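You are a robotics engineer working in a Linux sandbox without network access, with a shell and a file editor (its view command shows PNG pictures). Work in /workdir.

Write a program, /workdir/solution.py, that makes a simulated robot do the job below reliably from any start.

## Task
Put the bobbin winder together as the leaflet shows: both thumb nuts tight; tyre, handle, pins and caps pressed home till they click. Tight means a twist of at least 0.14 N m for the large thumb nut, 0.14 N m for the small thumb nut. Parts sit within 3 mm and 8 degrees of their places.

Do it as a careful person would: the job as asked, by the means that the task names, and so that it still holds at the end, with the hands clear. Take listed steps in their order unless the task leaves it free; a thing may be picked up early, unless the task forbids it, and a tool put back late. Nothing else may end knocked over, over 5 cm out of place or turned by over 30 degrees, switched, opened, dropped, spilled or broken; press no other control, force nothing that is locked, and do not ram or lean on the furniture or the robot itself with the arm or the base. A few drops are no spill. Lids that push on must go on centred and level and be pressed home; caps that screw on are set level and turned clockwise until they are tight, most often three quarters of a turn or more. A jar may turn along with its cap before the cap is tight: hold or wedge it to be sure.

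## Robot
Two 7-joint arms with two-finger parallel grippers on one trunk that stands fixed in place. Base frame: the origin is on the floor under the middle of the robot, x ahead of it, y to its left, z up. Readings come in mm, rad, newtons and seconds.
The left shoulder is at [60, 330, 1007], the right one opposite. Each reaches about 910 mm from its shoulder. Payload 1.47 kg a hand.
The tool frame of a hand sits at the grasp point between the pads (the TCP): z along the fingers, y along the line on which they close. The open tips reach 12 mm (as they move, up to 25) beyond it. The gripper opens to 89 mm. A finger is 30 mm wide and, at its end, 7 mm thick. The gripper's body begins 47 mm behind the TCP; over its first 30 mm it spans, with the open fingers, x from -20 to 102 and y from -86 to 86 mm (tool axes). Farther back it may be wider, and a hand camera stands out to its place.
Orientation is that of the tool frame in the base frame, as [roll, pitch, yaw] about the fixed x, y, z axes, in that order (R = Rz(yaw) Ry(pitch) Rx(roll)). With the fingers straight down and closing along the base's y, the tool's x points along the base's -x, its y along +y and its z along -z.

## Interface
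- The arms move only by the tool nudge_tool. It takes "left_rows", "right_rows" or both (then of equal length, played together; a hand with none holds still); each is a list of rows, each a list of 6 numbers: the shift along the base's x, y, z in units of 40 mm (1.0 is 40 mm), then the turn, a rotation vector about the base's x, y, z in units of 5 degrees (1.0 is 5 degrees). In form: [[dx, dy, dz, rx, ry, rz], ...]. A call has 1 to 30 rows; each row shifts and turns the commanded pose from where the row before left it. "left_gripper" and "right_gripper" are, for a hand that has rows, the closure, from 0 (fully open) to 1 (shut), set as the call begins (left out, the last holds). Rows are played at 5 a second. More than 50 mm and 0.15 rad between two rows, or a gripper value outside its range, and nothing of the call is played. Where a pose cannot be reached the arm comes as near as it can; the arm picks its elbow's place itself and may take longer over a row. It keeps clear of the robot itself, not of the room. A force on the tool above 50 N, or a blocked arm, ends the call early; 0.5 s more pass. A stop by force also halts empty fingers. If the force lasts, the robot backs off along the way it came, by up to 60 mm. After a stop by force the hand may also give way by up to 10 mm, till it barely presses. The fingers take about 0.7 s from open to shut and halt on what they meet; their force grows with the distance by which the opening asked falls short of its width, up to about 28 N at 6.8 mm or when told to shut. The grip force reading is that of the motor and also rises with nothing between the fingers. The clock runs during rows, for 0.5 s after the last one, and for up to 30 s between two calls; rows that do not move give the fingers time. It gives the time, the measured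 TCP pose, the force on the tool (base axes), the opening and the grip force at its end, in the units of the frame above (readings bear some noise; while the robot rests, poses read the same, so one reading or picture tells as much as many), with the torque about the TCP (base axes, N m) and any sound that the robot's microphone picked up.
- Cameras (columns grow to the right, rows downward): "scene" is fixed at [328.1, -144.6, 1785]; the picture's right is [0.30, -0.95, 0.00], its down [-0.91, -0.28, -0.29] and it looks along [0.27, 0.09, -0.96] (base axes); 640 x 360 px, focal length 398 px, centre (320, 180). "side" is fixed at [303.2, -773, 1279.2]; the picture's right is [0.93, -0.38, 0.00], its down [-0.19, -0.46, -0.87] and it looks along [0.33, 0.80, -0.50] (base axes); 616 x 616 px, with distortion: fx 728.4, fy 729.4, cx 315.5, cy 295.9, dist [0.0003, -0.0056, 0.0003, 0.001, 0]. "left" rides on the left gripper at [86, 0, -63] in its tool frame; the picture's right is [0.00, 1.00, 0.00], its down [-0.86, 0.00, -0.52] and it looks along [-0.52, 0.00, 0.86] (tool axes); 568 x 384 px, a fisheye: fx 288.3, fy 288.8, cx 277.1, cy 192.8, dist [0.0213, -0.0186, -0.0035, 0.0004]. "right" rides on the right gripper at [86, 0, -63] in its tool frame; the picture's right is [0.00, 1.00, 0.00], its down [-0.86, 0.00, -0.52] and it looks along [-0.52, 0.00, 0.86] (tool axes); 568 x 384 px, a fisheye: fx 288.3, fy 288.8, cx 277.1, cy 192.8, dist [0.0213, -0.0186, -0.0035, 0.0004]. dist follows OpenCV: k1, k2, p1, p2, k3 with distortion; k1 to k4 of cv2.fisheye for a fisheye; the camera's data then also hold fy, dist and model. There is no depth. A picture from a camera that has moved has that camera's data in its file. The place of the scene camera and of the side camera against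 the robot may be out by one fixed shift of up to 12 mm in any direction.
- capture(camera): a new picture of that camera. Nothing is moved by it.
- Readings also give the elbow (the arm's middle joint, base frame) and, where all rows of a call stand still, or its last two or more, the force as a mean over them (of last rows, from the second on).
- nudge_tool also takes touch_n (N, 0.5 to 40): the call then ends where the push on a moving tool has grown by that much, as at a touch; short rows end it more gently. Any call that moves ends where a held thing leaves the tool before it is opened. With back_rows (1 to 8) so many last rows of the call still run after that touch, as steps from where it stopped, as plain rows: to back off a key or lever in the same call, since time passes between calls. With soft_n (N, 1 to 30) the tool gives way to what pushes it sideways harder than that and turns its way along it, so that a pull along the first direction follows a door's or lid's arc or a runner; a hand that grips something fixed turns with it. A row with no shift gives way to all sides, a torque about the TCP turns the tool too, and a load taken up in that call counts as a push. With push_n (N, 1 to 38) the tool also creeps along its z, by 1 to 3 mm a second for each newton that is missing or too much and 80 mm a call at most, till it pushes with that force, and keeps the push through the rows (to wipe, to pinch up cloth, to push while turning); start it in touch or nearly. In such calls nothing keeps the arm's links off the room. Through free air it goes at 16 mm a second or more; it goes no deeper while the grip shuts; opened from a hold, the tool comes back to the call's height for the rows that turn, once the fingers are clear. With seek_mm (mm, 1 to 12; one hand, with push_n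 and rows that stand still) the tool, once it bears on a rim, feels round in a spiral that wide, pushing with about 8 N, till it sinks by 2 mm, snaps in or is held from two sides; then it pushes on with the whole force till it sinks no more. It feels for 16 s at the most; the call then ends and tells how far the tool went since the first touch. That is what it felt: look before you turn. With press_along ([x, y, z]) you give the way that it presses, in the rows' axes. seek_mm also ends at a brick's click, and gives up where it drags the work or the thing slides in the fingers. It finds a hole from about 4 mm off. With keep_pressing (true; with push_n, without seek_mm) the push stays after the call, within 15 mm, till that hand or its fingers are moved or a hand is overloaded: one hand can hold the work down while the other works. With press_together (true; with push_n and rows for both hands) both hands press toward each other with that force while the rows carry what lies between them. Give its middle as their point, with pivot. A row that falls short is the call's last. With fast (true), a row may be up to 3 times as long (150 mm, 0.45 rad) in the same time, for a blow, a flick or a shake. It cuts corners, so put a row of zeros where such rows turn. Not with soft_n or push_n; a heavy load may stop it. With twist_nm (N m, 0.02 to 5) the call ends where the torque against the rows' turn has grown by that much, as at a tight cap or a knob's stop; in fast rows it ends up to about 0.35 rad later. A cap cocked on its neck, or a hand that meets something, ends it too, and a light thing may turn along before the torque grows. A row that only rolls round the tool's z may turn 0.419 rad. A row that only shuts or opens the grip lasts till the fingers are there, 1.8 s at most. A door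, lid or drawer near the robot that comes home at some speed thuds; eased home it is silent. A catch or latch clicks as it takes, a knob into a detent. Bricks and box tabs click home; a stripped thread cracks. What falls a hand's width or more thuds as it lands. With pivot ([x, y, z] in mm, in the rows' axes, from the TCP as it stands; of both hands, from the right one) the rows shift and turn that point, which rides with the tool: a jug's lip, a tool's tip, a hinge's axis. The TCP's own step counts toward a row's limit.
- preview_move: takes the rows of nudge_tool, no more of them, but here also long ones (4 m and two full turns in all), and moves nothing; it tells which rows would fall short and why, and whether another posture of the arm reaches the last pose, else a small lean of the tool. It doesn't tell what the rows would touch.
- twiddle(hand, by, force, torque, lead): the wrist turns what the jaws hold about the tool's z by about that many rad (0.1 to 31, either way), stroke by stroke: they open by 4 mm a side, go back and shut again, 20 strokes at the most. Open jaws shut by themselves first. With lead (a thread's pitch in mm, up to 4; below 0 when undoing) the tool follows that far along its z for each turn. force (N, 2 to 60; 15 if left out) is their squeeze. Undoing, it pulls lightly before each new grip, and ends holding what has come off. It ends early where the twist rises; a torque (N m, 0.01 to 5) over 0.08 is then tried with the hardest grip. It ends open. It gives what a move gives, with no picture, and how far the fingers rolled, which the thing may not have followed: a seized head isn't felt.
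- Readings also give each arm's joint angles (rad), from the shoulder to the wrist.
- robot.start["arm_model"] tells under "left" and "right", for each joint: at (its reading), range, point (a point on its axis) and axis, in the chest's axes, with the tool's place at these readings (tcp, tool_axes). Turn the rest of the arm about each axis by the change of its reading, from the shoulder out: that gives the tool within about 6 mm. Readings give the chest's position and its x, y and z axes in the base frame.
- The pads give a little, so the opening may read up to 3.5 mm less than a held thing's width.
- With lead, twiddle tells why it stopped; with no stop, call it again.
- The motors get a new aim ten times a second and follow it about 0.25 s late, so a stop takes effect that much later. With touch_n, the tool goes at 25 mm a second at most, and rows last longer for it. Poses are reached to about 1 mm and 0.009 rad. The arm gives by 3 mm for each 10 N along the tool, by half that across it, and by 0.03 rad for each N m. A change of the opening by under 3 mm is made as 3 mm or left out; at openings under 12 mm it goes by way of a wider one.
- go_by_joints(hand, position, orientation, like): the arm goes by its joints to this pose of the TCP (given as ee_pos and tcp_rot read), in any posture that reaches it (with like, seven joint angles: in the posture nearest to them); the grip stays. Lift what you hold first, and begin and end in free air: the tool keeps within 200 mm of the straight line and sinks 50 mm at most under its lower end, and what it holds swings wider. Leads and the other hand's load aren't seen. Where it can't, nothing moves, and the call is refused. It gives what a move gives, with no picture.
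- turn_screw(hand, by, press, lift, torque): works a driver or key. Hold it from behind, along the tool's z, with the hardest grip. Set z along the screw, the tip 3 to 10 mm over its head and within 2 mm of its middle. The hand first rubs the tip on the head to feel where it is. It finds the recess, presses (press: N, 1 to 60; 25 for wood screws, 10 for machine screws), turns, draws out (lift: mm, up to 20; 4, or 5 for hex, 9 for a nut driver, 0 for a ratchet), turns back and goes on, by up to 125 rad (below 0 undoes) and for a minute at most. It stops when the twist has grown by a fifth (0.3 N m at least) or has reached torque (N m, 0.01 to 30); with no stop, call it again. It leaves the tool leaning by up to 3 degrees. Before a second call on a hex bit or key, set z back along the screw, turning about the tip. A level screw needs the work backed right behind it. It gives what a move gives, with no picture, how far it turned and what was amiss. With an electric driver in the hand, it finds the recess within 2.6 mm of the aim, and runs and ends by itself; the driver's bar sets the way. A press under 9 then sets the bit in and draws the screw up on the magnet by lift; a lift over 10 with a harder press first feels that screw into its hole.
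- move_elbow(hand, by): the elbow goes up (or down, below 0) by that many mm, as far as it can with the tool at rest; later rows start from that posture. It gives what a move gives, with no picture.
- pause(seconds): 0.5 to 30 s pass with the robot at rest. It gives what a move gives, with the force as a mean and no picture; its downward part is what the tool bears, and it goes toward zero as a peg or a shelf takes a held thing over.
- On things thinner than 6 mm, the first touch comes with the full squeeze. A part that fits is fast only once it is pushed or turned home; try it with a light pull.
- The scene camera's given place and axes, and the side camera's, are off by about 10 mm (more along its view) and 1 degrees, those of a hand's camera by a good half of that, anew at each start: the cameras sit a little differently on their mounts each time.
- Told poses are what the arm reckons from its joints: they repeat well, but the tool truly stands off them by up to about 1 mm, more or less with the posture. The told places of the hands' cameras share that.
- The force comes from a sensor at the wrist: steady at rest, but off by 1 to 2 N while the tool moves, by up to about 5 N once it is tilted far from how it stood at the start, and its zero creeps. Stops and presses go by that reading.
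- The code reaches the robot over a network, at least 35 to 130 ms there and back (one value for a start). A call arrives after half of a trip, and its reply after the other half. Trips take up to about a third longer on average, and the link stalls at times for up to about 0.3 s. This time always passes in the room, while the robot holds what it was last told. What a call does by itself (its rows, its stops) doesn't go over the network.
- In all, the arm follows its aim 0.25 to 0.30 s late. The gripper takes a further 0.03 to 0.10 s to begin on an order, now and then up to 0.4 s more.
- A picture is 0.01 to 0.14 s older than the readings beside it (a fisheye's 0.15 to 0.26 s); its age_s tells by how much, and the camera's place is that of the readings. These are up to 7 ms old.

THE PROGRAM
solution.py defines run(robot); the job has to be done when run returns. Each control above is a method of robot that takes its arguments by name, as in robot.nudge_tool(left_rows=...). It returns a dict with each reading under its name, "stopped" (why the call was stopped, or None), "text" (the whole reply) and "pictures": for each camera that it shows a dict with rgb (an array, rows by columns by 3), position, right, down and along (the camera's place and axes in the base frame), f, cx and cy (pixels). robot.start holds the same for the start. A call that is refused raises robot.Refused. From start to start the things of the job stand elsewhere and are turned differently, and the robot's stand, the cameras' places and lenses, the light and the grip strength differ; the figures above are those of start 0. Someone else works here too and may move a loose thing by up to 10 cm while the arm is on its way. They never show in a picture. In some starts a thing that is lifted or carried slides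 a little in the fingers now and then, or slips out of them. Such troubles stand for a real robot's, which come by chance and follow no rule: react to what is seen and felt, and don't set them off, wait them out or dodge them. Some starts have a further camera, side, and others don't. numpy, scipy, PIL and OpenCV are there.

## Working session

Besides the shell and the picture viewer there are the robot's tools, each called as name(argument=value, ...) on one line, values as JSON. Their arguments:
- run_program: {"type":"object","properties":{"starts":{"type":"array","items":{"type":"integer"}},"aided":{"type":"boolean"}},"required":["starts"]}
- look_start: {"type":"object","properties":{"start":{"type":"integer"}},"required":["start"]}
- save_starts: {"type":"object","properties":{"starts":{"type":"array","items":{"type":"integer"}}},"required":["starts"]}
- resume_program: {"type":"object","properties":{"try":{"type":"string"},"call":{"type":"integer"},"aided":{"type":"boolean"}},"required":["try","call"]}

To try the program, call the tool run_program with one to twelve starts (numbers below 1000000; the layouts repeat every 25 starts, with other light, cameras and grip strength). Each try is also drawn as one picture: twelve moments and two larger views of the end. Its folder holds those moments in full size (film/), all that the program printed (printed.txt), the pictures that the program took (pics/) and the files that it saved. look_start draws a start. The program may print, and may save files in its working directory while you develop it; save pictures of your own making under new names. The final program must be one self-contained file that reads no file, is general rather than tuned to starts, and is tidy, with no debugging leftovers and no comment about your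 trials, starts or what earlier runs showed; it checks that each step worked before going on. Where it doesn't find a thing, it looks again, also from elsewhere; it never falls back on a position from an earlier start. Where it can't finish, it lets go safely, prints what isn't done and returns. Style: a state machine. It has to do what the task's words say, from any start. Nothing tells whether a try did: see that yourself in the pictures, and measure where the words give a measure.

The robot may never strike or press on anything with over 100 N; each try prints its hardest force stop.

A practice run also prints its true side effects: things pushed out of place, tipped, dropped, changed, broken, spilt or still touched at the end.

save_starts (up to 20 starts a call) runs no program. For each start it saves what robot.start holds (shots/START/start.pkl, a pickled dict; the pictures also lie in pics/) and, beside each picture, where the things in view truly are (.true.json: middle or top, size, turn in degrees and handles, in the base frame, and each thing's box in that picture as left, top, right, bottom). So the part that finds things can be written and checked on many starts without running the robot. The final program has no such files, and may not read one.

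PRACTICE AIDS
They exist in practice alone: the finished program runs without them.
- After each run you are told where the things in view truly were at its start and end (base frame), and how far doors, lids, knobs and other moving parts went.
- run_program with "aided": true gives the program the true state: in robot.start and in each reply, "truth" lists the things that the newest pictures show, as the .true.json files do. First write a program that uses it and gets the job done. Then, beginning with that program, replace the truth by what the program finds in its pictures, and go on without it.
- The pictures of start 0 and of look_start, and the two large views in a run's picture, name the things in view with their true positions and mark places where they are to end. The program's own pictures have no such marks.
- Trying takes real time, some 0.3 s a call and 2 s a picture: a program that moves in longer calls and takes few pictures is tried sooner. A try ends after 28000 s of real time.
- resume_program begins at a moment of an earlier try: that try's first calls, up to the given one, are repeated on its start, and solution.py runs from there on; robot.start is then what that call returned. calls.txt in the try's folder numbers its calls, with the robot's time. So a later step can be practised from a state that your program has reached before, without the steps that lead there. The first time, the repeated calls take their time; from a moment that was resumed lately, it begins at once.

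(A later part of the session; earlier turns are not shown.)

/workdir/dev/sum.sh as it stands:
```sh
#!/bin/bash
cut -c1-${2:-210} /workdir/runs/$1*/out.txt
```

run_program(starts=[4])

```text
start 4: the program ran to its end; ended at 2091 s after 1411 calls; force stops 0; side effects: winder pin on the floor; picture: runs/018_start4/film.png
truly, at the start (base frame, mm): brass spacer middle [698.0, -404.0, 753.0], turned -134.0 degrees; brass spacer middle [525.0, -239.0, 745.0], turned 9.0 degrees; bobbin spindle middle [564.0, -132.0, 761.0], turned -35.0 degrees; brass bobbin middle [584.0, -469.0, 746.0], turned -96.0 degrees; drive wheel middle [803.0, -390.0, 761.0], turned 39.0 degrees; tension disc middle [602.0, 180.0, 758.0], turned -90.0 degrees; tension disc middle [602.0, 240.0, 758.0], turned -90.0 degrees; tension spring middle [532.0, 229.0, 746.0], turned 179.0 degrees; felt pad middle [677.0, 195.0, 758.0], turned -90.0 degrees; cotton spool middle [772.0, 265.0, 769.0], turned -90.0 degrees; rubber tyre middle [559.0, -389.0, 749.0], turned 59.0 degrees; bobbin cap middle [672.0, -260.0, 755.0], turned -90.0 degrees; large thumb nut middle [619.0, -261.0, 755.0], turned 143.0 degrees; crank handle middle [697.0, -202.0, 757.0], turned 128.0 degrees; small thumb nut middle [722.0, 190.0, 754.0], turned -62.0 degrees; spool pin middle [624.0, 457.0, 748.0], turned 9.0 degrees
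truly, at the end (base frame, mm): brass spacer middle [740.0, -67.0, 761.0], turned 157.0 degrees; brass spacer middle [743.0, -6.0, 761.0], turned 29.0 degrees; bobbin spindle middle [743.0, -6.0, 787.0], turned -29.0 degrees; brass bobbin middle [584.0, -469.0, 746.0], turned -96.0 degrees; drive wheel middle [739.0, -66.0, 779.0], turned -91.0 degrees; tension disc middle [713.0, 52.0, 773.0], turned -120.0 degrees; tension disc middle [713.0, 53.0, 768.0], turned -118.0 degrees; tension spring middle [714.0, 52.0, 782.0], turned 146.0 degrees; felt pad middle [677.0, 195.0, 758.0], turned -90.0 degrees; cotton spool middle [772.0, 265.0, 769.0], turned -90.0 degrees; rubber tyre middle [743.0, -6.0, 773.0], turned 120.0 degrees; bobbin cap middle [672.0, -260.0, 755.0], turned -90.0 degrees; large thumb nut middle [739.0, -67.0, 798.0], turned -35.0 degrees; crank handle middle [739.0, -99.0, 796.0], turned 88.0 degrees; small thumb nut middle [713.0, 53.0, 794.0], turned -81.0 degrees; spool pin middle [631.0, 725.0, 8.0], turned -1.0 degrees
```

```bash
cd /workdir && wc -l runs/018_start4/out.txt; dev/sum.sh 018 200 | head -190
```

```text
899 runs/018_start4/out.txt
CALIBRATE #0 spacer t=0 cpu=0
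    #2 tcp [ 400.7  480.2 1022.6] F [ 0.1 -0.2 -0.4] w 0.0  
    #4 tcp [ 399.9 -480.4 1022.8] F [0.  0.  0.1] w 0.0  
    #31 tcp [707.5  -8.6 788.6] F [-0.3 -0.1 -0.4] w 0.0 {'touch_n': 6} 
    #32 tcp [706.8  -8.7 790.3] F [ 0.1  0.  -0.1] w 0.0 {'touch_n': 4} 
    #33 tcp [706.   -9.1 783.5] F [-0.5  0.2  0.5] w 0.0 {'touch_n': 3} stopped in row 17 (left hand): TOUCH
  calibrated left [ 3.17 -0.92  5.27 -0.1  -0.5  -0.  ] [736.91 -10.13 755.95] [736.54  -9.98 756.96]
    #66 tcp [-31.1 -20.8  33.1] F [-0.5  0.8  0.4] w 0.0 {'touch_n': 6} 
    #67 tcp [-29.6 -20.5  34.4] F [-0.4  0.9  0.4] w 0.0 {'touch_n': 4} 
    #68 tcp [-29.6 -20.4  28.1] F [-0.2  0.9  1.2] w 0.0 {'touch_n': 3} stopped in row 18 (right hand): TOUCH
  calibrated right [ 1.82  0.33 -0.89  0.21  0.03  0.32] [736.75  -9.12 756.47] [736.42  -9.24 757.36]
SURVEY #71 spacer t=101 cpu=3
   find drive wheel [ 803. -391.  759.] tilt 1 drive_wheel:109
   find cotton spool [772. 265. 769.] tilt 0 cotton_spool:85
   find spool pin [624. 456. 748.] tilt 99 spool_pin:65
   find spool cap [677. 265. 753.] tilt 0 spool_cap:63 tension_disc:37 large_thumb_nut:27
   find thread guide [822. 171. 755.] tilt 90 thread_guide:51 tension_spring:10
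   find tension disc [602. 240. 758.] tilt 0 tension_disc:48 large_thumb_nut:17 spool_cap:14
   find felt pad [677. 195. 757.] tilt 2 felt_pad:47
   find rubber tyre [ 559. -390.  749.] tilt 22 rubber_tyre:46 spool_cap:6 large_thumb_nut:6
   find tension disc [602. 180. 759.] tilt 0 tension_disc:41 large_thumb_nut:14 spool_cap:12 bobbin_spindle:10
   find brass bobbin [ 584. -469.  746.] tilt 0 brass_bobbin:38 small_thumb_nut:28 spacer:18
   find bobbin spindle [ 564. -133.  761.] tilt 0 bobbin_spindle:38 tension_disc:10
   find bobbin cap [ 672. -261.  755.] tilt 0 bobbin_cap:36
   find spacer [ 525. -240.  745.] tilt 0 spacer:29 brass_bobbin:21 small_thumb_nut:11
   find small thumb nut [722. 189. 755.] tilt 9 small_thumb_nut:25 brass_bobbin:24 spacer:16
   find crank handle [ 697. -202.  757.] tilt 88 crank_handle:24
   find spacer [ 698. -404.  753.] tilt 0 spacer:19 brass_bobbin:12
   find large thumb nut [ 619. -261.  754.] tilt 3 large_thumb_nut:19 tension_disc:15 spool_cap:13
   find tension spring [532. 228. 746.] tilt 0 tension_spring:17
INSPECT #145 spacer t=174 cpu=37
   seen spacer [ 525.  -239.9  744.1] moved [-0.5 -0.2 -0.8] tilt 1 hd 5 m 0.54 c 0.37 spacer:29 brass_bobbin:14
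PLAN #154 spacer t=217 cpu=38
PICK #154 spacer t=217 cpu=39
  carry 2.4 grip 1.6 [r l14 to-3 y-0 top o28 c0.6] [r l15 to5 y0 top o28 c0.2]
   hover [ 1.    0.13 -0.05] 0.43 19
    #161 tcp [-204.5 -228.4   18.3] F [-0.2  0.6  0.5] w 28.0 {'touch_n': 6} 
    #162 tcp [-204.2 -229.5   12.9] F [-0.1  0.8  0.4] w 28.0 {'touch_n': 4} 
    #163 tcp [-204.2 -229.5   13. ] F [-0.1  0.8  0.6] w 19.2  
FIT #164 spacer t=232 cpu=39
   base 97 [736.46 -10.17 755.95] -0.11
   held [-1.58 -0.84 -0.07] 0.2 m 0.48 slid [-0.35 -0.18  2.61] 1.0 m 0.44
    #172 foot [ 0.   0.4 28.7] F [-0.5  1.1  0.2] w 19.2 {'touch_n': 6} 
    #173 foot [ 0.1  0.5 22.9] F [-1.   0.4  1.6] w 19.2 {'touch_n': 4} 
    #174 foot [-0.4  0.6  5.7] F [-0.5 -0.9 -0.5] w 19.2 {'touch_n': 6} 
    #175 foot [-0.6  0.6 -0.8] F [-0.4 -0.4  0.1] w 19.2 {'touch_n': 4} stopped in row 9 (right hand): TOUCH
VERIFY #177 spacer t=250 cpu=39
    #178 tcp [ 6.1  5.1 74. ] F [-0.1  1.2  0.4] w 0.0  
   base 77 [736.95 -10.39 755.95] -0.11
   on post [(0.3, 0.41, 0.51), (0.3, 0.41, 0.51), (0.8, 0.41, 0.51)]
Fitted: spacer
INSPECT #189 spacer t=263 cpu=40
   seen spacer [ 698.5 -403.8  753. ] moved [0.4 0.4 0.1] tilt 0 hd 106 m 0.46 c 0.39 spacer:22 brass_bobbin:10
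PLAN #200 spacer t=276 cpu=40
PICK #200 spacer t=276 cpu=41
  carry 1.0 grip 0.8 [r l10 to97 y0 top o28 c0.1] [r l10 to2 y0 top o28 c0.1]
   hover [-0.31 -0.44 -0.01] 0.62 42
    #207 tcp [ -37.7 -393.5   26. ] F [-0.1 -0.2  0.3] w 28.0 {'touch_n': 6} 
    #208 tcp [ -37.6 -394.4   19.6] F [0.1 0.3 0.1] w 28.0 {'touch_n': 4} 
    #209 tcp [ -37.7 -394.5   19.5] F [-0.1  0.1  0.5] w 19.6  
FIT #210 spacer t=292 cpu=41
   base 103 [737.07 -10.44 755.95] -0.09
   held [-0.21 -0.18  0.02] 0.1 m 0.44 slid [-1.19 -0.69 -3.1 ] 2.8 m 0.52
    #216 foot [  0.6 -60.7  50. ] F [-0.2  0.4  0. ] w 19.6 {'touch_n': 6} 
    #217 foot [  0.1 -59.4  46.1] F [-1.8 -0.3  3.1] w 19.6 {'touch_n': 4} 
    #218 foot [ -0.4 -60.3   2.8] F [-0.1  0.8  0.3] w 19.6 {'touch_n': 6} 
    #219 foot [ -0.2 -60.2  -0. ] F [-0.2  0.7  0.7] w 19.6 {'touch_n': 4} stopped in row 6 (right hand): TOUCH
VERIFY #221 spacer t=308 cpu=41
    #222 tcp [ -0.2 -60.5  84.5] F [-0.1  0.7  0.3] w 0.0  
   base 72 [736.93  -9.99 755.95] -0.05
   on post [(-0.0, 0.47, 0.55), (-0.0, 0.47, 0.55), (0.6, 0.46, 0.55)]
Fitted: spacer
INSPECT #234 bobbin spindle t=322 cpu=42
   seen bobbin spindle [ 564.2 -132.2  761.4] moved [ 0.4  0.9 -0.1] tilt 0 hd -39 m 0.46 c 0.73 bobbin_spindle:42 tension_disc:12
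PLAN #243 bobbin spindle t=332 cpu=43
PICK #243 bobbin spindle t=332 cpu=43
  carry 0.5 grip 0.1 [r l15 to1 y-0 top o28 c0.2] [r l15 to5 y0 top o28 c0.2]
   hover [-0.1  -0.19 -0.01] 0.38 20
    #250 tcp [-177.8 -124.7   19.9] F [-0.1  0.7  0.6] w 28.0 {'touch_n': 6} 
    #251 tcp [-177.2 -124.4   13.4] F [0.1 1.3 0.1] w 28.0 {'touch_n': 4} 
    #252 tcp [-176.8 -125.3   13.7] F [0.  1.  0.9] w 20.0  
FIT #253 bobbin spindle t=346 cpu=43
   base 99 [736.61 -10.32 755.95] -0.09
   held [ 0.2  -0.05 -0.06] 0.5 m 0.48 slid [ 0.3   0.04 -0.19] 1.6 m 0.48
    #259 foot [ 1.1  0.4 28.3] F [-0.6  1.  -0.2] w 20.0 {'touch_n': 6} 
    #260 foot [ 0.5 -0.1 23.5] F [0.1 1.3 0.5] w 20.0 {'touch_n': 4} 
    #261 foot [-0.1  0.5 15.7] F [3.3 2.8 0.2] w 20.0 {'touch_n': 6} 
    #262 foot [ 0.   0.7 10.1] F [0.8 1.5 1.4] w 20.0 {'touch_n': 4} stopped in row 9 (right hand): TOUCH
VERIFY #264 bobbin spindle t=361 cpu=43
    #265 tcp [-4.9 -1.8 84.7] F [-0.3  0.9  0.1] w 0.0  
   base 88 [736.59 -10.07 755.95] -0.1
   on post [(0.1, 0.52, 0.89), (0.2, 0.52, 0.89), (0.1, 0.52, 0.89)]
Fitted: bobbin spindle
INSPECT #274 rubber tyre t=371 cpu=44
   seen rubber tyre [ 559.5 -389.5  748.9] moved [0.3 0.3 0.1] tilt 24 hd 180 m 0.67 c 0.50 rubber_tyre:64 large_thumb_nut:9 spool_cap:7
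PLAN #284 rubber tyre t=384 cpu=44
PICK #284 rubber tyre t=384 cpu=45
  carry 1.6 grip 1.1 [r l24 to6 y0 top o38 c0.5] [r l0 to-31 y0 top o38 c0.0]
   hover [-0.2  -0.1   0.08] 0.67 72
    #291 tcp [-177.9 -379.2   22.1] F [-0.2  1.7  0.3] w 38.0 {'touch_n': 6} 
    #292 tcp [-179.4 -380.3   15.5] F [0.1 1.6 0.4] w 38.0 {'touch_n': 4} 
    #293 tcp [-178.3 -379.9   15.5] F [-0.3  1.6  1. ] w 30.0  
SET_DOWN #294 rubber tyre t=400 cpu=45
    #297 foot [-129.5   -0.1   -9.5] F [ 0.  -0.2  0.1] w 30.0 {'touch_n': 4.5} 
    #298 foot [-129.7    0.2  -16.1] F [-0.3 -0.3  0.3] w 30.0 {'touch_n': 2.5} stopped in row 9 (right hand): TOUCH
INSPECT #300 rubber tyre t=410 cpu=45
    #301 tcp [-125.7    7.    54.2] F [-0.2  0.1 -0.2] w 0.0  
   seen rubber tyre [606.9  -9.7 744.4] moved [-0.  -0.  -0.1] tilt 0 hd -119 m 0.74 c 0.61 rubber_tyre:89
PLAN #311 rubber tyre t=422 cpu=46
PICK #311 rubber tyre t=422 cpu=47
  carry 2.7 grip 1.9 [r l15 to-0 y-0 top o38 c0.6] [r l15 to12 y0 top o38 c0.2]
   hover [ 0.01 -0.08  0.05] 0.67 83
    #318 tcp [-128.     0.8   19.3] F [-0.4  1.1  0.4] w 38.0 {'touch_n': 6} 
    #319 tcp [-128.3    0.6   12.9] F [-0.2  1.   0.3] w 38.0 {'touch_n': 4} 
    #320 tcp [-128.3    0.4   12.9] F [-0.2  1.   0.2] w 30.0  
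FIT #321 rubber tyre t=438 cpu=47
   base 100 [736.67 -10.33 755.95] -0.1
   held [-0.06 -0.28 -0.03] 0.8 m 0.53 slid [-0.8  -0.97 -1.81] 3.1 m 0.58
    #328 foot [ 0.2  0.7 34.8] F [-0.5  1.   0.4] w 30.0 {'touch_n': 6} 
    #329 foot [ 0.6  0.8 29.6] F [-0.9  0.6  2.6] w 30.0 {'touch_n': 4} 
    #330 foot [ 0.  -0.2 17.7] F [-0.4  1.  -0.1] w 30.0 {'touch_n': 6} 
    #331 foot [ 0.2  0.7 14.1] F [-0.6  0.6  0.9] w 30.0 {'touch_n': 4} stopped in row 9 (right hand): TOUCH
PRESS #333 rubber tyre t=455 cpu=47
  press [r l20 to-3 y0 top o22 c0.3]
   base 102 [736.58 -10.17 755.95] -0.1
    #341 tcp [ 7.1  3.8 57.8] F [-0.7  1.3  0.3] w 21.6 {'touch_n': 6} 
    #342 tcp [ 6.3  2.3 51.1] F [-0.3  1.4  1.6] w 21.6 {'touch_n': 4} stopped in row 11 (right hand): TOUCH
    #343 tcp [ 6.8  2.7 50.8] F [-0.7  1.2  5.8] w 21.6  
    #344 tcp [ 6.6  2.7 50.4] F [-4.2 -0.6 11.5] w 22.0  
    #345 tcp [ 6.5  2.8 50.3] F [-5.9 -1.5 16.6] w 22.4  
    #346 tcp [ 6.5  2.9 50.1] F [-7.7 -2.5 21.6] w 22.8  
    #347 tcp [ 6.3  2.7 50. ] F [-6.4 -1.5 26. ] w 22.8  
    #348 tcp [ 6.   2.7 49. ] F [-8.5 -2.7 30.4] w 23.6  heard: snap
    #349 tcp [ 5.8  2.6 52.4] F [-0.6  1.1  0.5] w 21.6  stopped in row 7 (right hand): the held thing left the tool
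VERIFY #350 rubber tyre t=479 cpu=48
    #351 tcp [ 5.4  2.4 97. ] F [-0.2  1.3  0.2] w 0.0  
   base 84 [736.75  -9.97 755.95] -0.11
   on post [(-0.2, 0.38, 0.49), (-0.2, 0.38, 0.49), (2.1, 0.33, 0.41)]
Fitted: rubber tyre
INSPECT #360 drive wheel t=488 cpu=49
   seen drive wheel [ 803.3 -390.2  759.7] moved [-0.   0.3  0.4] tilt 0 hd -131 m 0.50 c 0.49 drive_wheel:106
PLAN #367 drive wheel t=498 cpu=49
PICK #367 drive wheel t=498 cpu=50
  carry 1.3 grip 1.0 [r l15 to12 y-0 top o38 c0.2] [r l15 to1 y0 top o38 c0.2]
   hover [ 0.    0.02 -0.  ] 0.45 71
    #372 tcp [  69.4 -380.1   39.2] F [0.  1.1 0.5] w 38.0 {'touch_n': 6} 
    #373 tcp [  69.5 -380.    34.6] F [-0.2  0.5  0.4] w 38.0 {'touch_n': 4} 
    #374 tcp [  69.4 -379.9   34.4] F [-0.3  1.2  0.5] w 29.6  
FIT #375 drive wheel t=510 cpu=50
   base 90 [736.85 -10.51 755.95] -0.08
   held [ 0.35 -0.27  0.08] 0.3 m 0.50 slid [ 0.35 -0.25  0.2 ] 0.4 m 0.51
    #381 foot [  0.4 -59.8  50.8] F [-0.5  1.  -1.3] w 29.6 {'touch_n': 6} 
    #382 foot [ -0.6 -60.3  44.7] F [-0.3  0.8 -1.5] w 29.6 {'touch_n': 4} 
    #383 foot [ -0.  -59.8  15.5] F [-0.4  0.8 -1.7] w 29.6 {'touch_n': 6} 
    #384 foot [  0.5 -60.    9.9] F [-1.2  0.7  1.4] w 29.6 {'touch_n': 4} 
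VERIFY #386 drive wheel t=524 cpu=50
    #387 tcp [  2.  -59.   97.6] F [-0.6  1.1  0.2] w 0.0  
   base 74 [736.62 -10.1  755.95] -0.07
   crank 53.16533353069538 53.16533353069538 0.2999076626800325
   on post [(-0.5, 0.42, 0.59), (-0.5, 0.42, 0.59), (-0.2, 0.4, 0.59)]
TURN_WHEEL #395 drive wheel t=533 cpu=51
  wheel 143.23138513433662 105.0 [r l10 to54 y0 top o38 c-5.2]
   base 66 [737.21 -11.19 755.95] -0.13
    #402 tcp [ -2.8 -67.9  57.3] F [-0.3  0.5  0.4] w 38.0 {'touch_n': 6} 
    #403 tcp [ -1.6 -67.5  50.9] F [-0.5  0.1  0.4] w 38.0 {'touch_n': 4} 
    #404 tcp [ -1.9 -67.2  50.9] F [-1.   0.5  0.1] w 30.0  
    #405 tcp [ -7.2 -55.1  50.5] F [-2.2  2.4 -0.2] w 30.0 {'twist_nm': 0.5} 
VERIFY #407 drive wheel t=553 cpu=52
    #408 tcp [ -6.8 -56.9  95.4] F [-0.3  0.6  0. ] w 0.0  
   base 61 [737.19 -10.56 755.95] -0.08
   crank -51.84583178149079 -50.345831781490794 0.42265375375589703
   on post [(-0.4, 0.43, 0.6), (-0.4, 0.43, 0.6), (-0.1, 0.41, 0.59)]
TURN_WHEEL #417 drive wheel t=564 cpu=53
  wheel 39.73138513433662 45.0 [r l10 to17 y0 top o38 c-1.5]
   base 100 [736.91 -10.5  755.95] -0.08
    #423 tcp [ -6.2 -65.   56.9] F [-0.4  0.2  0.4] w 38.0 {'touch_n': 6} 
    #424 tcp [ -6.3 -65.3  51.6] F [-0.5  0.6  0.1] w 38.0 {'touch_n': 4} 
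    #425 tcp [ -6.5 -65.1  51.4] F [-1.1  1.2  0.2] w 30.0  
    #426 tcp [ -7.9 -59.3  51.3] F [-2.6  0.3  0.9] w 30.0 {'twist_nm': 0.5} 
VERIFY #428 drive wheel t=579 cpu=53
    #429 tcp [ -7.7 -60.   95.7] F [-0.2  0.3 -0.1] w 0.0  
   base 56 [736.94 -10.05 755.95] -0.01
   crank -90.00576497560466 -90.00576497560466 0.335456648816439
   on post [(-0.4, 0.45, 0.67), (-0.4, 0.45, 0.67), (0.0, 0.44, 0.66)]
Fitted: drive wheel
INSPECT #438 large thumb nut t=591 cpu=54
   seen large thumb nut [ 618.8 -261.5  754.2] moved [-0.  -0.1  0.4] tilt 2 hd 163 m 0.47 c 0.62 large_thumb_nut:25 spool_cap:12 tension_disc:8
PLAN #448 large thumb nut t=602 cpu=55
PICK #448 large thumb nut t=602 cpu=55
  carry 0.6 grip 0.4 [r l8 to159 y0 low o34 c0.0] [r l10 to-36 y0 low o34 c0.2]
```

View /workdir/runs/018_start4/film.png

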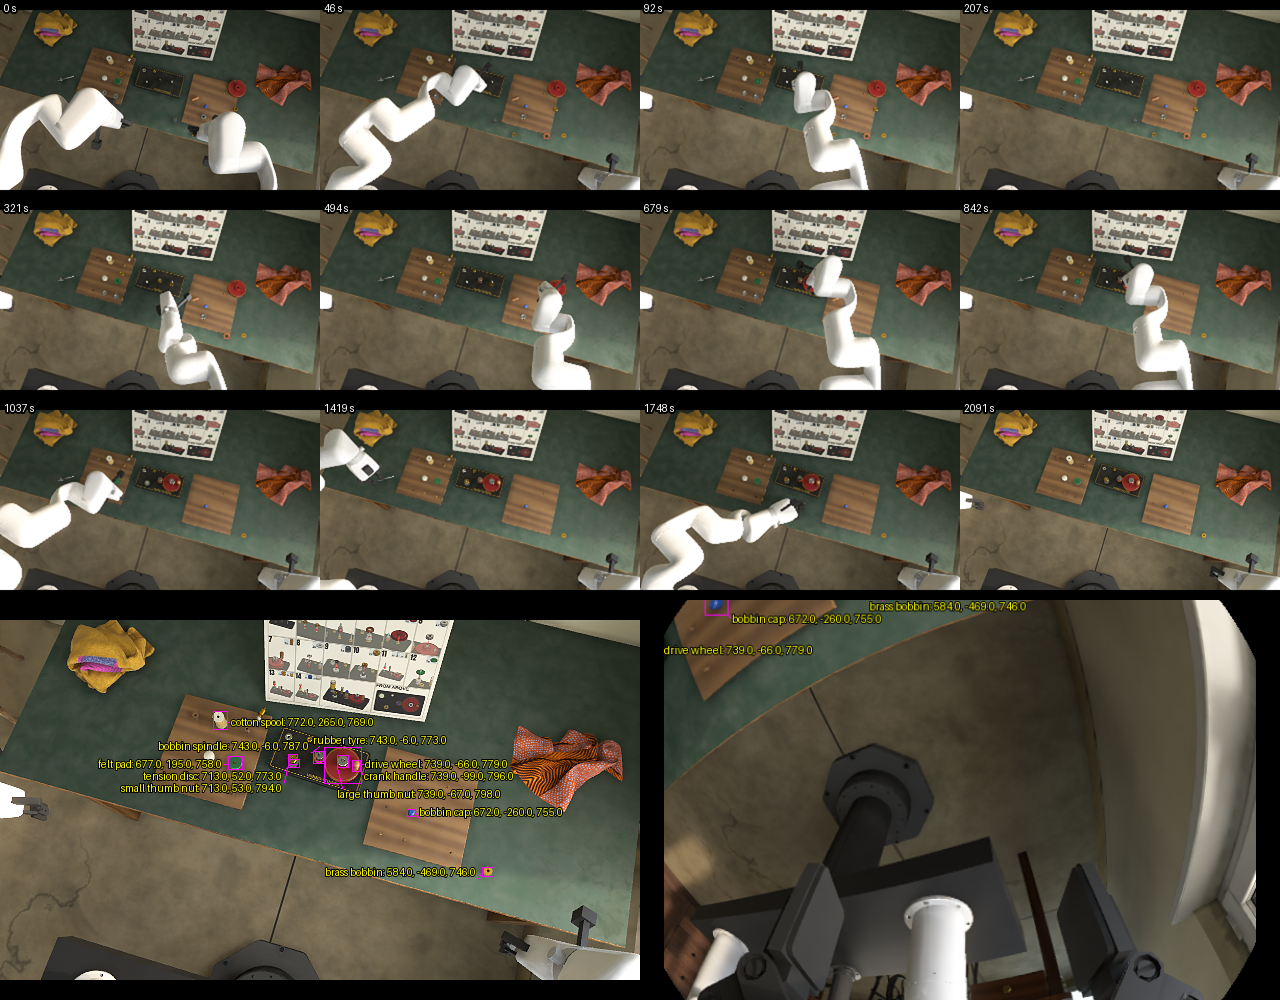

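```bash
cd /workdir && cat > dev/log.py <<'E'
import sys,glob,re
# usage: log.py RUN[:start] from to [level]
r=sys.argv[1].split(':'); f=glob.glob('/workdir/runs/%03d_start%s/out.txt'%(int(r[0]),r[1] if len(r)>1 else '*'))[0]
a,b=(int(sys.argv[2]),int(sys.argv[3])) if len(sys.argv)>3 else (0,99999); lv=int(sys.argv[4]) if len(sys.argv)>4 else 1
n=0
for l in open(f):
    l=l.rstrip(); m=re.search(r'#(\d+)',l)
    if m: n=int(m.group(1))
    if not a<=n<=b: continue
    if l.startswith('    #'):
        F=re.search(r'F \[(.*?)\]',l); F=[abs(float(x)) for x in F.group(1).split()] if F else [9]
        if lv==0 and 'heard' not in l and 'left the' not in l: continue
        if lv==1 and max(F)<3.5 and 'heard' not in l and 'stopped' not in l: continue
    if lv==0 and (l.startswith(('   find','   base','   twist','PLAN','PICK','FIT','VERIFY'))): continue
    l=re.sub(r' +',' ',l).replace("{'touch_n': ","t").replace("{'twist_nm': ","tw").replace('}','').replace('[ ','[').replace(' ]',']')
    l=re.sub(r'stopped in row \d+ \(\w+ hand\): ','',l); l=re.sub(r'(\.\d\d)\d+',r'\1',l); l=re.sub(r' cpu=\d+','',l)
    print(l[:170])
E
python dev/log.py 18 448 1000 1
```

```text
PLAN #448 large thumb nut t=602
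PICK #448 large thumb nut t=602
 carry 0.6 grip 0.4 [r l8 to159 y0 low o34 c0.0] [r l10 to-36 y0 low o34 c0.2]
 hover [-0.24 -0.34 0.01] 0.33 7
FIT #459 large thumb nut t=618
 base 99 [737.2 -10.11 755.95] -0.08
 held [0.73 0.1 0.18] 0.3 m 0.43 slid [0.33 0.29 0.77] 1.5 m 0.49
 #467 foot [0.9 -59.8 41.6] F [0.1 0.7 0.1] w 26.0 t6 TOUCH
SCREW #469 large thumb nut t=632
 sweep 105.0 [r l15 to54 y0 top o34 c-6.3]
 base 80 [736.75 -10.34 755.95] -0.18
 #513 tcp [-1.9 -58.9 66.6] F [-3.9 -0.2 -0.4] w 26.0 tw0.12
 #533 tcp [-0.5 -61.9 67.3] F [-4.5 0.4 1.1] w 24.8
 #547 tcp [-1.6 -59.3 64.9] F [-1.6 4.4 0.1] w 25.2 tw0.12
 #556 tcp [-1.4 -59.3 64.7] F [-1.3 4.1 0.3] w 25.2 tw0.12
 #564 tcp [-0.7 -60.6 63.1] F [-0.7 2.4 0.2] w 24.8 tw0.12 the torque grew by the amount asked
 twist -0.17
 twist 0.24
VERIFY #567 large thumb nut t=844
 base 52 [736.82 -10.02 755.95] -0.17
 crank -90.16 -91.66 0.34
 on post [(0.6, 0.49, 0.57), (0.6, 0.49, 0.57), (0.6, 0.49, 0.57)]
Fitted: large thumb nut
INSPECT #577 crank handle t=853
 seen crank handle [695. -203.3 756.6] moved [-1.6 -1.1 0.] tilt 88 hd -53 m 0.51 c 0.67 crank_handle:29
PLAN #588 crank handle t=864
PICK #588 crank handle t=864
 carry 5.6 grip 1.3 [r l29 to103 y-7 low o26 c1.4] [r l60 to-0 y0 top o26 c2.9]
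 hover [-0.35 -0.42 0.01] 0.53 30
SET_DOWN #597 crank handle t=878
 #602 foot [-130. -0.5 -15.9] F [-0.6 3.5 1.3] w 17.6 t2.5 TOUCH
INSPECT #604 crank handle t=890
 seen crank handle [606.8 -10.1 758.] moved [-0.1 0. 0.1] tilt 0 hd 27 m 0.59 c 0.58 crank_handle:40
PLAN #614 crank handle t=901
PICK #614 crank handle t=901
 carry 0.3 grip 0.1 [r l10 to180 y-0 low o26 c0.1] [r l10 to57 y0 low o26 c0.1]
 hover [-0.16 0.03 -0.03] 0.50 26
FIT #626 crank handle t=917
 base 73 [736.74 -10.32 755.95] -0.22
 crank -91.72 -90.22 0.27
 held [-0.55 -0.99 0.06] 0.5 m 0.55 slid [-0.28 -0.66 -0.11] 2.1 m 0.59
 #636 foot [0.6 -91.6 24.3] F [0. -0.3 0.8] w 17.6 t4 TOUCH
PRESS #638 crank handle t=934
 press [r l10 to-3 y0 top o0 c0.1]
 base 103 [736.7 -10.57 755.95] -0.2
 #647 tcp [12.6 -90.8 83.6] F [-2.3 -1.2 8.6] w 0.0 heard: snap
VERIFY #649 crank handle t=952
 base 68 [736.8 -10.17 755.95] -0.18
 crank -90.18 -88.68 0.46
 on post [(0.2, 0.54, 0.46), (0.2, 0.54, 0.46), (2.5, 0.35, 0.45)]
Fitted: crank handle
INSPECT #656 tension disc t=958
 seen tension disc [601.9 239.5 758.4] moved [-0.1 -0.2 -0.] tilt 0 hd 48 m 0.52 c 0.77 tension_disc:33 spool_cap:11
PLAN #665 tension disc t=970
PICK #665 tension disc t=970
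 carry 1.0 grip 0.1 [l l5 to2 y0 top o34 c0.0] [l l5 to-6 y0 top o34 c0.8]
 hover [0.06 0.46 0.04] 0.57 38
FIT #676 tension disc t=987
 base 75 [736.56 -10.38 755.95] -0.2
 held [0.24 -0.21 -0.09] 0.1 m 0.60 slid [0.01 -0.09 -0.36] 0.1 m 0.60
 #685 foot [-31.5 57.7 10.] F [0.5 0.5 -0.2] w 25.6 t4 TOUCH
VERIFY #687 tension disc t=1003
 base 91 [737.1 -10.57 755.95] -0.19
 on post [(0.2, 0.52, 0.9), (0.2, 0.52, 0.9), (0.4, 0.49, 0.91)]
Fitted: tension disc
INSPECT #697 tension disc t=1014
 seen tension disc [602. 179.9 758.6] moved [0.2 -0.1 0.] tilt 0 hd 56 m 0.53 c 0.77 tension_disc:34 spool_cap:12
PLAN #708 tension disc t=1027
PICK #708 tension disc t=1027
 carry 0.9 grip 0.9 [l l5 to0 y0 top o34 c0.0] [l l5 to-21 y0 top o34 c0.0]
 hover [0.03 -0.07 -0.] 0.53 33
FIT #718 tension disc t=1042
 base 77 [736.38 -10.17 755.95] -0.2
 held [0.51 -0.41 -0.06] 0.2 m 0.13 slid [-0.56 0.57 3.29] 0.6 m 0.53
 #727 foot [-31.7 58.1 18.2] F [0. 0.1 0.3] w 24.4 t4 TOUCH
 #728 foot [-32.2 58. 18.] F [0.3 0.2 0.4] w 24.4 {'push_n': 8 the left tool went since the first touch: [-0.9, 0.3, -0.3] it sank and bears again, or is held from two si
 base 76 [736.39 -10.1 755.95] -0.21
 held [-0.2 0.27 0.02] 0.1 m 0.55 slid [-0.17 0.24 0.06] 0.1 m 0.55
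 #737 foot [-32. 57.7 18.4] F [0.6 0.1 0.1] w 24.4 t4 TOUCH
 #738 foot [-32.7 57.9 16.9] F [0.1 0.4 -0.1] w 24.8 {'push_n': 12 the left tool went since the first touch: [-1.3, 0.1, -1.2] it sank and bears again, or is held from tw
VERIFY #740 tension disc t=1083
 base 51 [736.57 -10.14 755.95] 0.02
 on post [(0.1, 0.59, 0.89), (0.1, 0.59, 0.89), (1.5, 0.49, 0.89)]
Fitted: tension disc
INSPECT #750 tension spring t=1092
 seen tension spring [532.3 228.3 745.7] moved [0.4 -0.1 -0.3] tilt 2 hd -2 m 0.44 c 0.80 tension_spring:17
PLAN #761 tension spring t=1106
PICK #761 tension spring t=1106
 carry 1.5 grip 0.7 [l l3 to13 y-0 top o21 c0.0] [l l5 to-6 y0 top o21 c0.8]
 hover [-0.61 0.22 0.03] 0.44 16
FIT #771 tension spring t=1121
 base 77 [736.04 -10.18 755.95] -0.01
 held [-0.42 -0.12 -0.03] 0.1 m 0.31 slid [-0.17 -0.31 -9.27] 0.4 m 0.36
VERIFY #782 tension spring t=1135
 base 58 [736.36 -10.4 755.95] 0.03
 on post [(0.9, 0.41, 0.9), (0.9, 0.41, 0.9), (1.1, 0.41, 0.9)]
Fitted: tension spring
INSPECT #792 small thumb nut t=1146
 seen small thumb nut [721.5 189.7 754.3] moved [-0.6 0.6 -0.3] tilt 0 hd 28 m 0.48 c 0.52 small_thumb_nut:26 brass_bobbin:19
PLAN #802 small thumb nut t=1156
PICK #802 small thumb nut t=1156
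 carry 0.4 grip 0.4 [l l5 to-3 y0 top o30 c0.0] [l l5 to-6 y0 top o30 c0.0]
 hover [0.97 -0.08 -0.03] 0.42 16
FIT #812 small thumb nut t=1170
 base 79 [735.99 -10.18 755.95] 0.0
 held [0.18 -0.33 -0.01] 0.1 m 0.49 slid [0.04 -0.27 -0.17] 0.6 m 0.50
 #821 foot [-31.8 57.9 37.9] F [0.6 -0.1 -0.5] w 21.6 t4 TOUCH
SCREW #823 small thumb nut t=1184
 sweep 105.0 [l l10 to54 y0 top o30 c-6.7]
 base 88 [736.03 -10.12 755.95] 0.08
 #849 tcp [-32.9 61. 64.2] F [-2.4 3.7 -0.5] w 22.0 tw0.12
 #858 tcp [-32.8 62. 62.9] F [-4.2 2.8 -0.8] w 22.0 tw0.12
 #884 tcp [-32.9 62.1 61.] F [-1.7 3.9 -0.9] w 20.8 tw0.12
 #894 tcp [-32.5 60.6 60.9] F [-1.7 3.5 -1.3] w 21.2 tw0.12
 #921 tcp [-34.8 59.4 58.5] F [0.3 0.3 -1.3] w 22.0 tw0.12 the torque grew by the amount asked
 twist -0.10
 twist 0.10
 twist 0.07
 twist 0.04
 twist 0.01
 twist 0.09
 twist 0.16
 twist 0.12
 twist 0.15
 twist 0.18
 twist 0.23
VERIFY #933 small thumb nut t=1399
 base 68 [736.24 -10.2 755.95] 0.05
 on post [(0.1, 0.5, 0.61), (0.1, 0.5, 0.61), (0.1, 0.5, 0.61)]
Fitted: small thumb nut
INSPECT #941 spool pin t=1407
 seen spool pin [623.7 456.2 748.6] moved [-0.3 -0. 0.4] tilt 99 hd -54 m 0.53 c 0.76 spool_pin:55
PLAN #948 spool pin t=1415
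PICK #948 spool pin t=1415
 carry 6.6 grip 1.2 [l l54 to112 y-0 top o30 c2.8] [l l45 to-57 y0 low o30 c2.6]
 hover [-0.27 0.15 0.] 0.68 83
FIT #959 spool pin t=1432
 base 39 [736.01 -9.46 755.95] 0.15
 held [-0.03 -0.05 -0.07] 0.5 m 0.63 slid [-0.06 0.07 0.02] 1.2 m 0.64
 #968 foot [29.8 92. 9.8] F [0. 0.8 -1.6] w 21.2 t4 TOUCH
 #969 foot [29.6 91.9 5.1] F [-0.6 0.7 -0.9] w 21.2 {'push_n': 8 the left tool went since the first touch: [0.8, 0.6, -3.4] it sank and bears again, or is held from two s
 base 34 [736.08 -9.23 755.95] 0.37
 held [0.09 0.03 0.25] 0.4 m 0.57 slid [0.03 0.22 0.42] 1.1 m 0.57
 #977 foot [29.9 91.9 8.3] F [-2.6 1.5 4.3] w 21.2 t6
 #978 foot [30. 91.6 5.7] F [0.7 0. -0.9] w 21.2 t4 TOUCH
 #979 foot [28.5 92. 4.5] F [-1.9 -0.3 5.8] w 21.2 {'push_n': 12 the left tool went since the first touch: [-2.7, 0.0, -1.6]
Setback in FIT: the left arm fell short: None
RECOVER #981 spool pin t=1481
PRESS #983 spool pin t=1485
 press [l l25 to-48 y0 top o9 c0.6]
 base 77 [735.37 -10.18 755.95] 0.42
 #991 tcp [32.1 87.9 56.] F [-0.5 0.5 -0.7] w 8.4 t4 TOUCH
 #993 tcp [33.2 87.2 55.6] F [-2.3 0.9 8.7] w 8.8
 #994 tcp [33.3 86. 54.9] F [-3.1 -0.1 12.8] w 8.8
 #995 tcp [33.4 85.8 54.7] F [-3.8 0.4 17.4] w 8.8
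 #996 tcp [33.5 85.8 54.6] F [-5.8 1.8 23.1] w 9.2
 #997 tcp [33.4 85.9 54.5] F [-6.4 1.7 28.] w 9.2
 #998 tcp [33.3 86. 54.5] F [-7.3 1.7 32.6] w 9.2
 #999 tcp [33.5 86.3 54.9] F [-2.8 1.1 1.8] w 8.8 stops so far: 1 the arm was blocked (hand on something outside)
```

```bash
cd /workdir && python dev/log.py 18 966 1411 1 | head -90; grep -n "#969\|#979" runs/018_start4/out.txt | cut -c1-400
```

```text
 #968 foot [29.8 92. 9.8] F [0. 0.8 -1.6] w 21.2 t4 TOUCH
 #969 foot [29.6 91.9 5.1] F [-0.6 0.7 -0.9] w 21.2 {'push_n': 8 the left tool went since the first touch: [0.8, 0.6, -3.4] it sank and bears again, or is held from two s
 base 34 [736.08 -9.23 755.95] 0.37
 held [0.09 0.03 0.25] 0.4 m 0.57 slid [0.03 0.22 0.42] 1.1 m 0.57
 #977 foot [29.9 91.9 8.3] F [-2.6 1.5 4.3] w 21.2 t6
 #978 foot [30. 91.6 5.7] F [0.7 0. -0.9] w 21.2 t4 TOUCH
 #979 foot [28.5 92. 4.5] F [-1.9 -0.3 5.8] w 21.2 {'push_n': 12 the left tool went since the first touch: [-2.7, 0.0, -1.6]
Setback in FIT: the left arm fell short: None
RECOVER #981 spool pin t=1481
PRESS #983 spool pin t=1485
 press [l l25 to-48 y0 top o9 c0.6]
 base 77 [735.37 -10.18 755.95] 0.42
 #991 tcp [32.1 87.9 56.] F [-0.5 0.5 -0.7] w 8.4 t4 TOUCH
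 #993 tcp [33.2 87.2 55.6] F [-2.3 0.9 8.7] w 8.8
 #994 tcp [33.3 86. 54.9] F [-3.1 -0.1 12.8] w 8.8
 #995 tcp [33.4 85.8 54.7] F [-3.8 0.4 17.4] w 8.8
 #996 tcp [33.5 85.8 54.6] F [-5.8 1.8 23.1] w 9.2
 #997 tcp [33.4 85.9 54.5] F [-6.4 1.7 28.] w 9.2
 #998 tcp [33.3 86. 54.5] F [-7.3 1.7 32.6] w 9.2
 #999 tcp [33.5 86.3 54.9] F [-2.8 1.1 1.8] w 8.8 stops so far: 1 the arm was blocked (hand on something outside)
PRESS #1001 spool pin t=1511
 press [l l25 to-48 y0 top o9 c0.6]
 #1003 go_by_joints stops so far: 1
 #1005 pause stops so far: 1
 base 78 [735.53 -10.13 755.95] 0.44
 #1007 pause stops so far: 1
 #1009 tcp [31.7 87.9 55.6] F [0.2 0.2 -0.4] w 8.4 t4 stops so far: 1 TOUCH
 #1010 tcp [31.8 87.9 55.5] F [-2.7 1.2 4.9] w 8.8 stops so far: 1
 #1011 tcp [31.8 87.8 55.4] F [-3.8 1.4 9.9] w 9.2 stops so far: 1
 #1012 tcp [31.8 87.7 55.4] F [-7.6 2.6 15.8] w 9.2 stops so far: 1
 #1013 tcp [31.7 87.4 55.1] F [-5.6 2.1 19.8] w 9.2 stops so far: 1
 #1014 tcp [31.5 87.3 55.1] F [-6.5 2. 24.2] w 9.2 stops so far: 1
 #1015 tcp [31.4 87.3 55.] F [-7.3 2.1 29.3] w 9.2 stops so far: 1
 #1016 tcp [31.3 87.4 55.] F [-7.4 1.8 34.1] w 9.2 stops so far: 1
 #1017 tcp [31.5 87.6 55.3] F [-2.1 0.6 2.4] w 8.8 stops so far: 2 the arm was blocked (hand on something outside)
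PRESS #1019 spool pin t=1534
 press [l l25 to-48 y0 top o9 c0.6]
 #1021 go_by_joints stops so far: 2
 #1023 pause stops so far: 2
 base 76 [735.68 -10.22 755.95] 0.42
 #1025 pause stops so far: 2
 #1026 tcp [31.7 88.6 55.6] F [0.5 0.3 -1.3] w 8.8 t6 stops so far: 2 TOUCH
 #1027 tcp [32.2 88.8 55.5] F [-2.8 1.6 4.5] w 8.8 stops so far: 2
 #1028 tcp [32.2 88.7 55.5] F [-5.2 2.5 9.9] w 8.8 stops so far: 2
 #1029 tcp [32.1 88.7 55.5] F [-5.2 2.2 14.7] w 8.8 stops so far: 2
 #1030 tcp [32. 88.7 55.4] F [-5.9 1.9 19.4] w 8.8 stops so far: 2
 #1031 tcp [31.9 88.6 55.3] F [-7.9 2.8 24.5] w 9.2 stops so far: 2
 #1032 tcp [31.7 88.6 55.3] F [-6.2 2.4 28.7] w 9.2 stops so far: 2
 #1033 tcp [31.6 89.2 55.1] F [-6.7 2.1 33.6] w 8.8 stops so far: 2
 #1034 tcp [32. 89.6 55.6] F [-1.8 0.7 1.1] w 8.8 stops so far: 3 the arm was blocked (hand on something outside)
VERIFY #1036 spool pin t=1554
 #1039 go_by_joints stops so far: 3
 #1040 go_by_joints stops so far: 3
 #1042 pause stops so far: 3
 #1046 go_by_joints stops so far: 3
 #1047 go_by_joints stops so far: 3
 #1048 pause stops so far: 3
 base 55 [735.91 -9.95 755.95] 0.53
 on post [(2.1, 0.09, 0.64), (2.4, 0.11, 0.64), (3.7, 0.11, 0.62)]
SURVEY #1049 spool pin t=1571
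 #1050 go_by_joints stops so far: 3
 #1051 go_by_joints stops so far: 3
 #1052 pause stops so far: 3
 #1055 go_by_joints stops so far: 3
 #1056 pause stops so far: 3
 #1058 go_by_joints stops so far: 3
 #1059 pause stops so far: 3
 #1061 go_by_joints stops so far: 3 stopped (left hand): the held thing left the tool
Setback in SURVEY: the left arm was stopped on its way: stopped (left hand): the held thing left the tool; the commanded pose is now the measured one
RECOVER #1061 spool pin t=1586
 #1063 go_by_joints stops so far: 3
INSPECT #1063 spool pin t=1591
SURVEY #1063 spool pin t=1591
 #1064 go_by_joints stops so far: 3
 #1065 pause stops so far: 3
 #1067 go_by_joints stops so far: 3
 #1068 pause stops so far: 3
 #1070 go_by_joints stops so far: 3
 #1071 pause stops so far: 3
 #1073 go_by_joints stops so far: 3
 #1074 pause stops so far: 3
 #1076 go_by_joints stops so far: 3
 #1077 go_by_joints stops so far: 3
 #1079 pause stops so far: 3
 #1081 go_by_joints stops so far: 3
 #1082 pause stops so far: 3
 #1084 go_by_joints stops so far: 3
 #1085 pause stops so far: 3
 #1087 go_by_joints stops so far: 3
 #1088 pause stops so far: 3
462:    #969 foot [29.6 91.9  5.1] F [-0.6  0.7 -0.9] w 21.2 {'push_n': 8} the left tool went since the first touch: [0.8, 0.6, -3.4] stopped in row 3 (left hand): it sank and bears again, or is held from two sides
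469:    #979 foot [28.5 92.   4.5] F [-1.9 -0.3  5.8] w 21.2 {'push_n': 12} the left tool went since the first touch: [-2.7, 0.0, -1.6]
```

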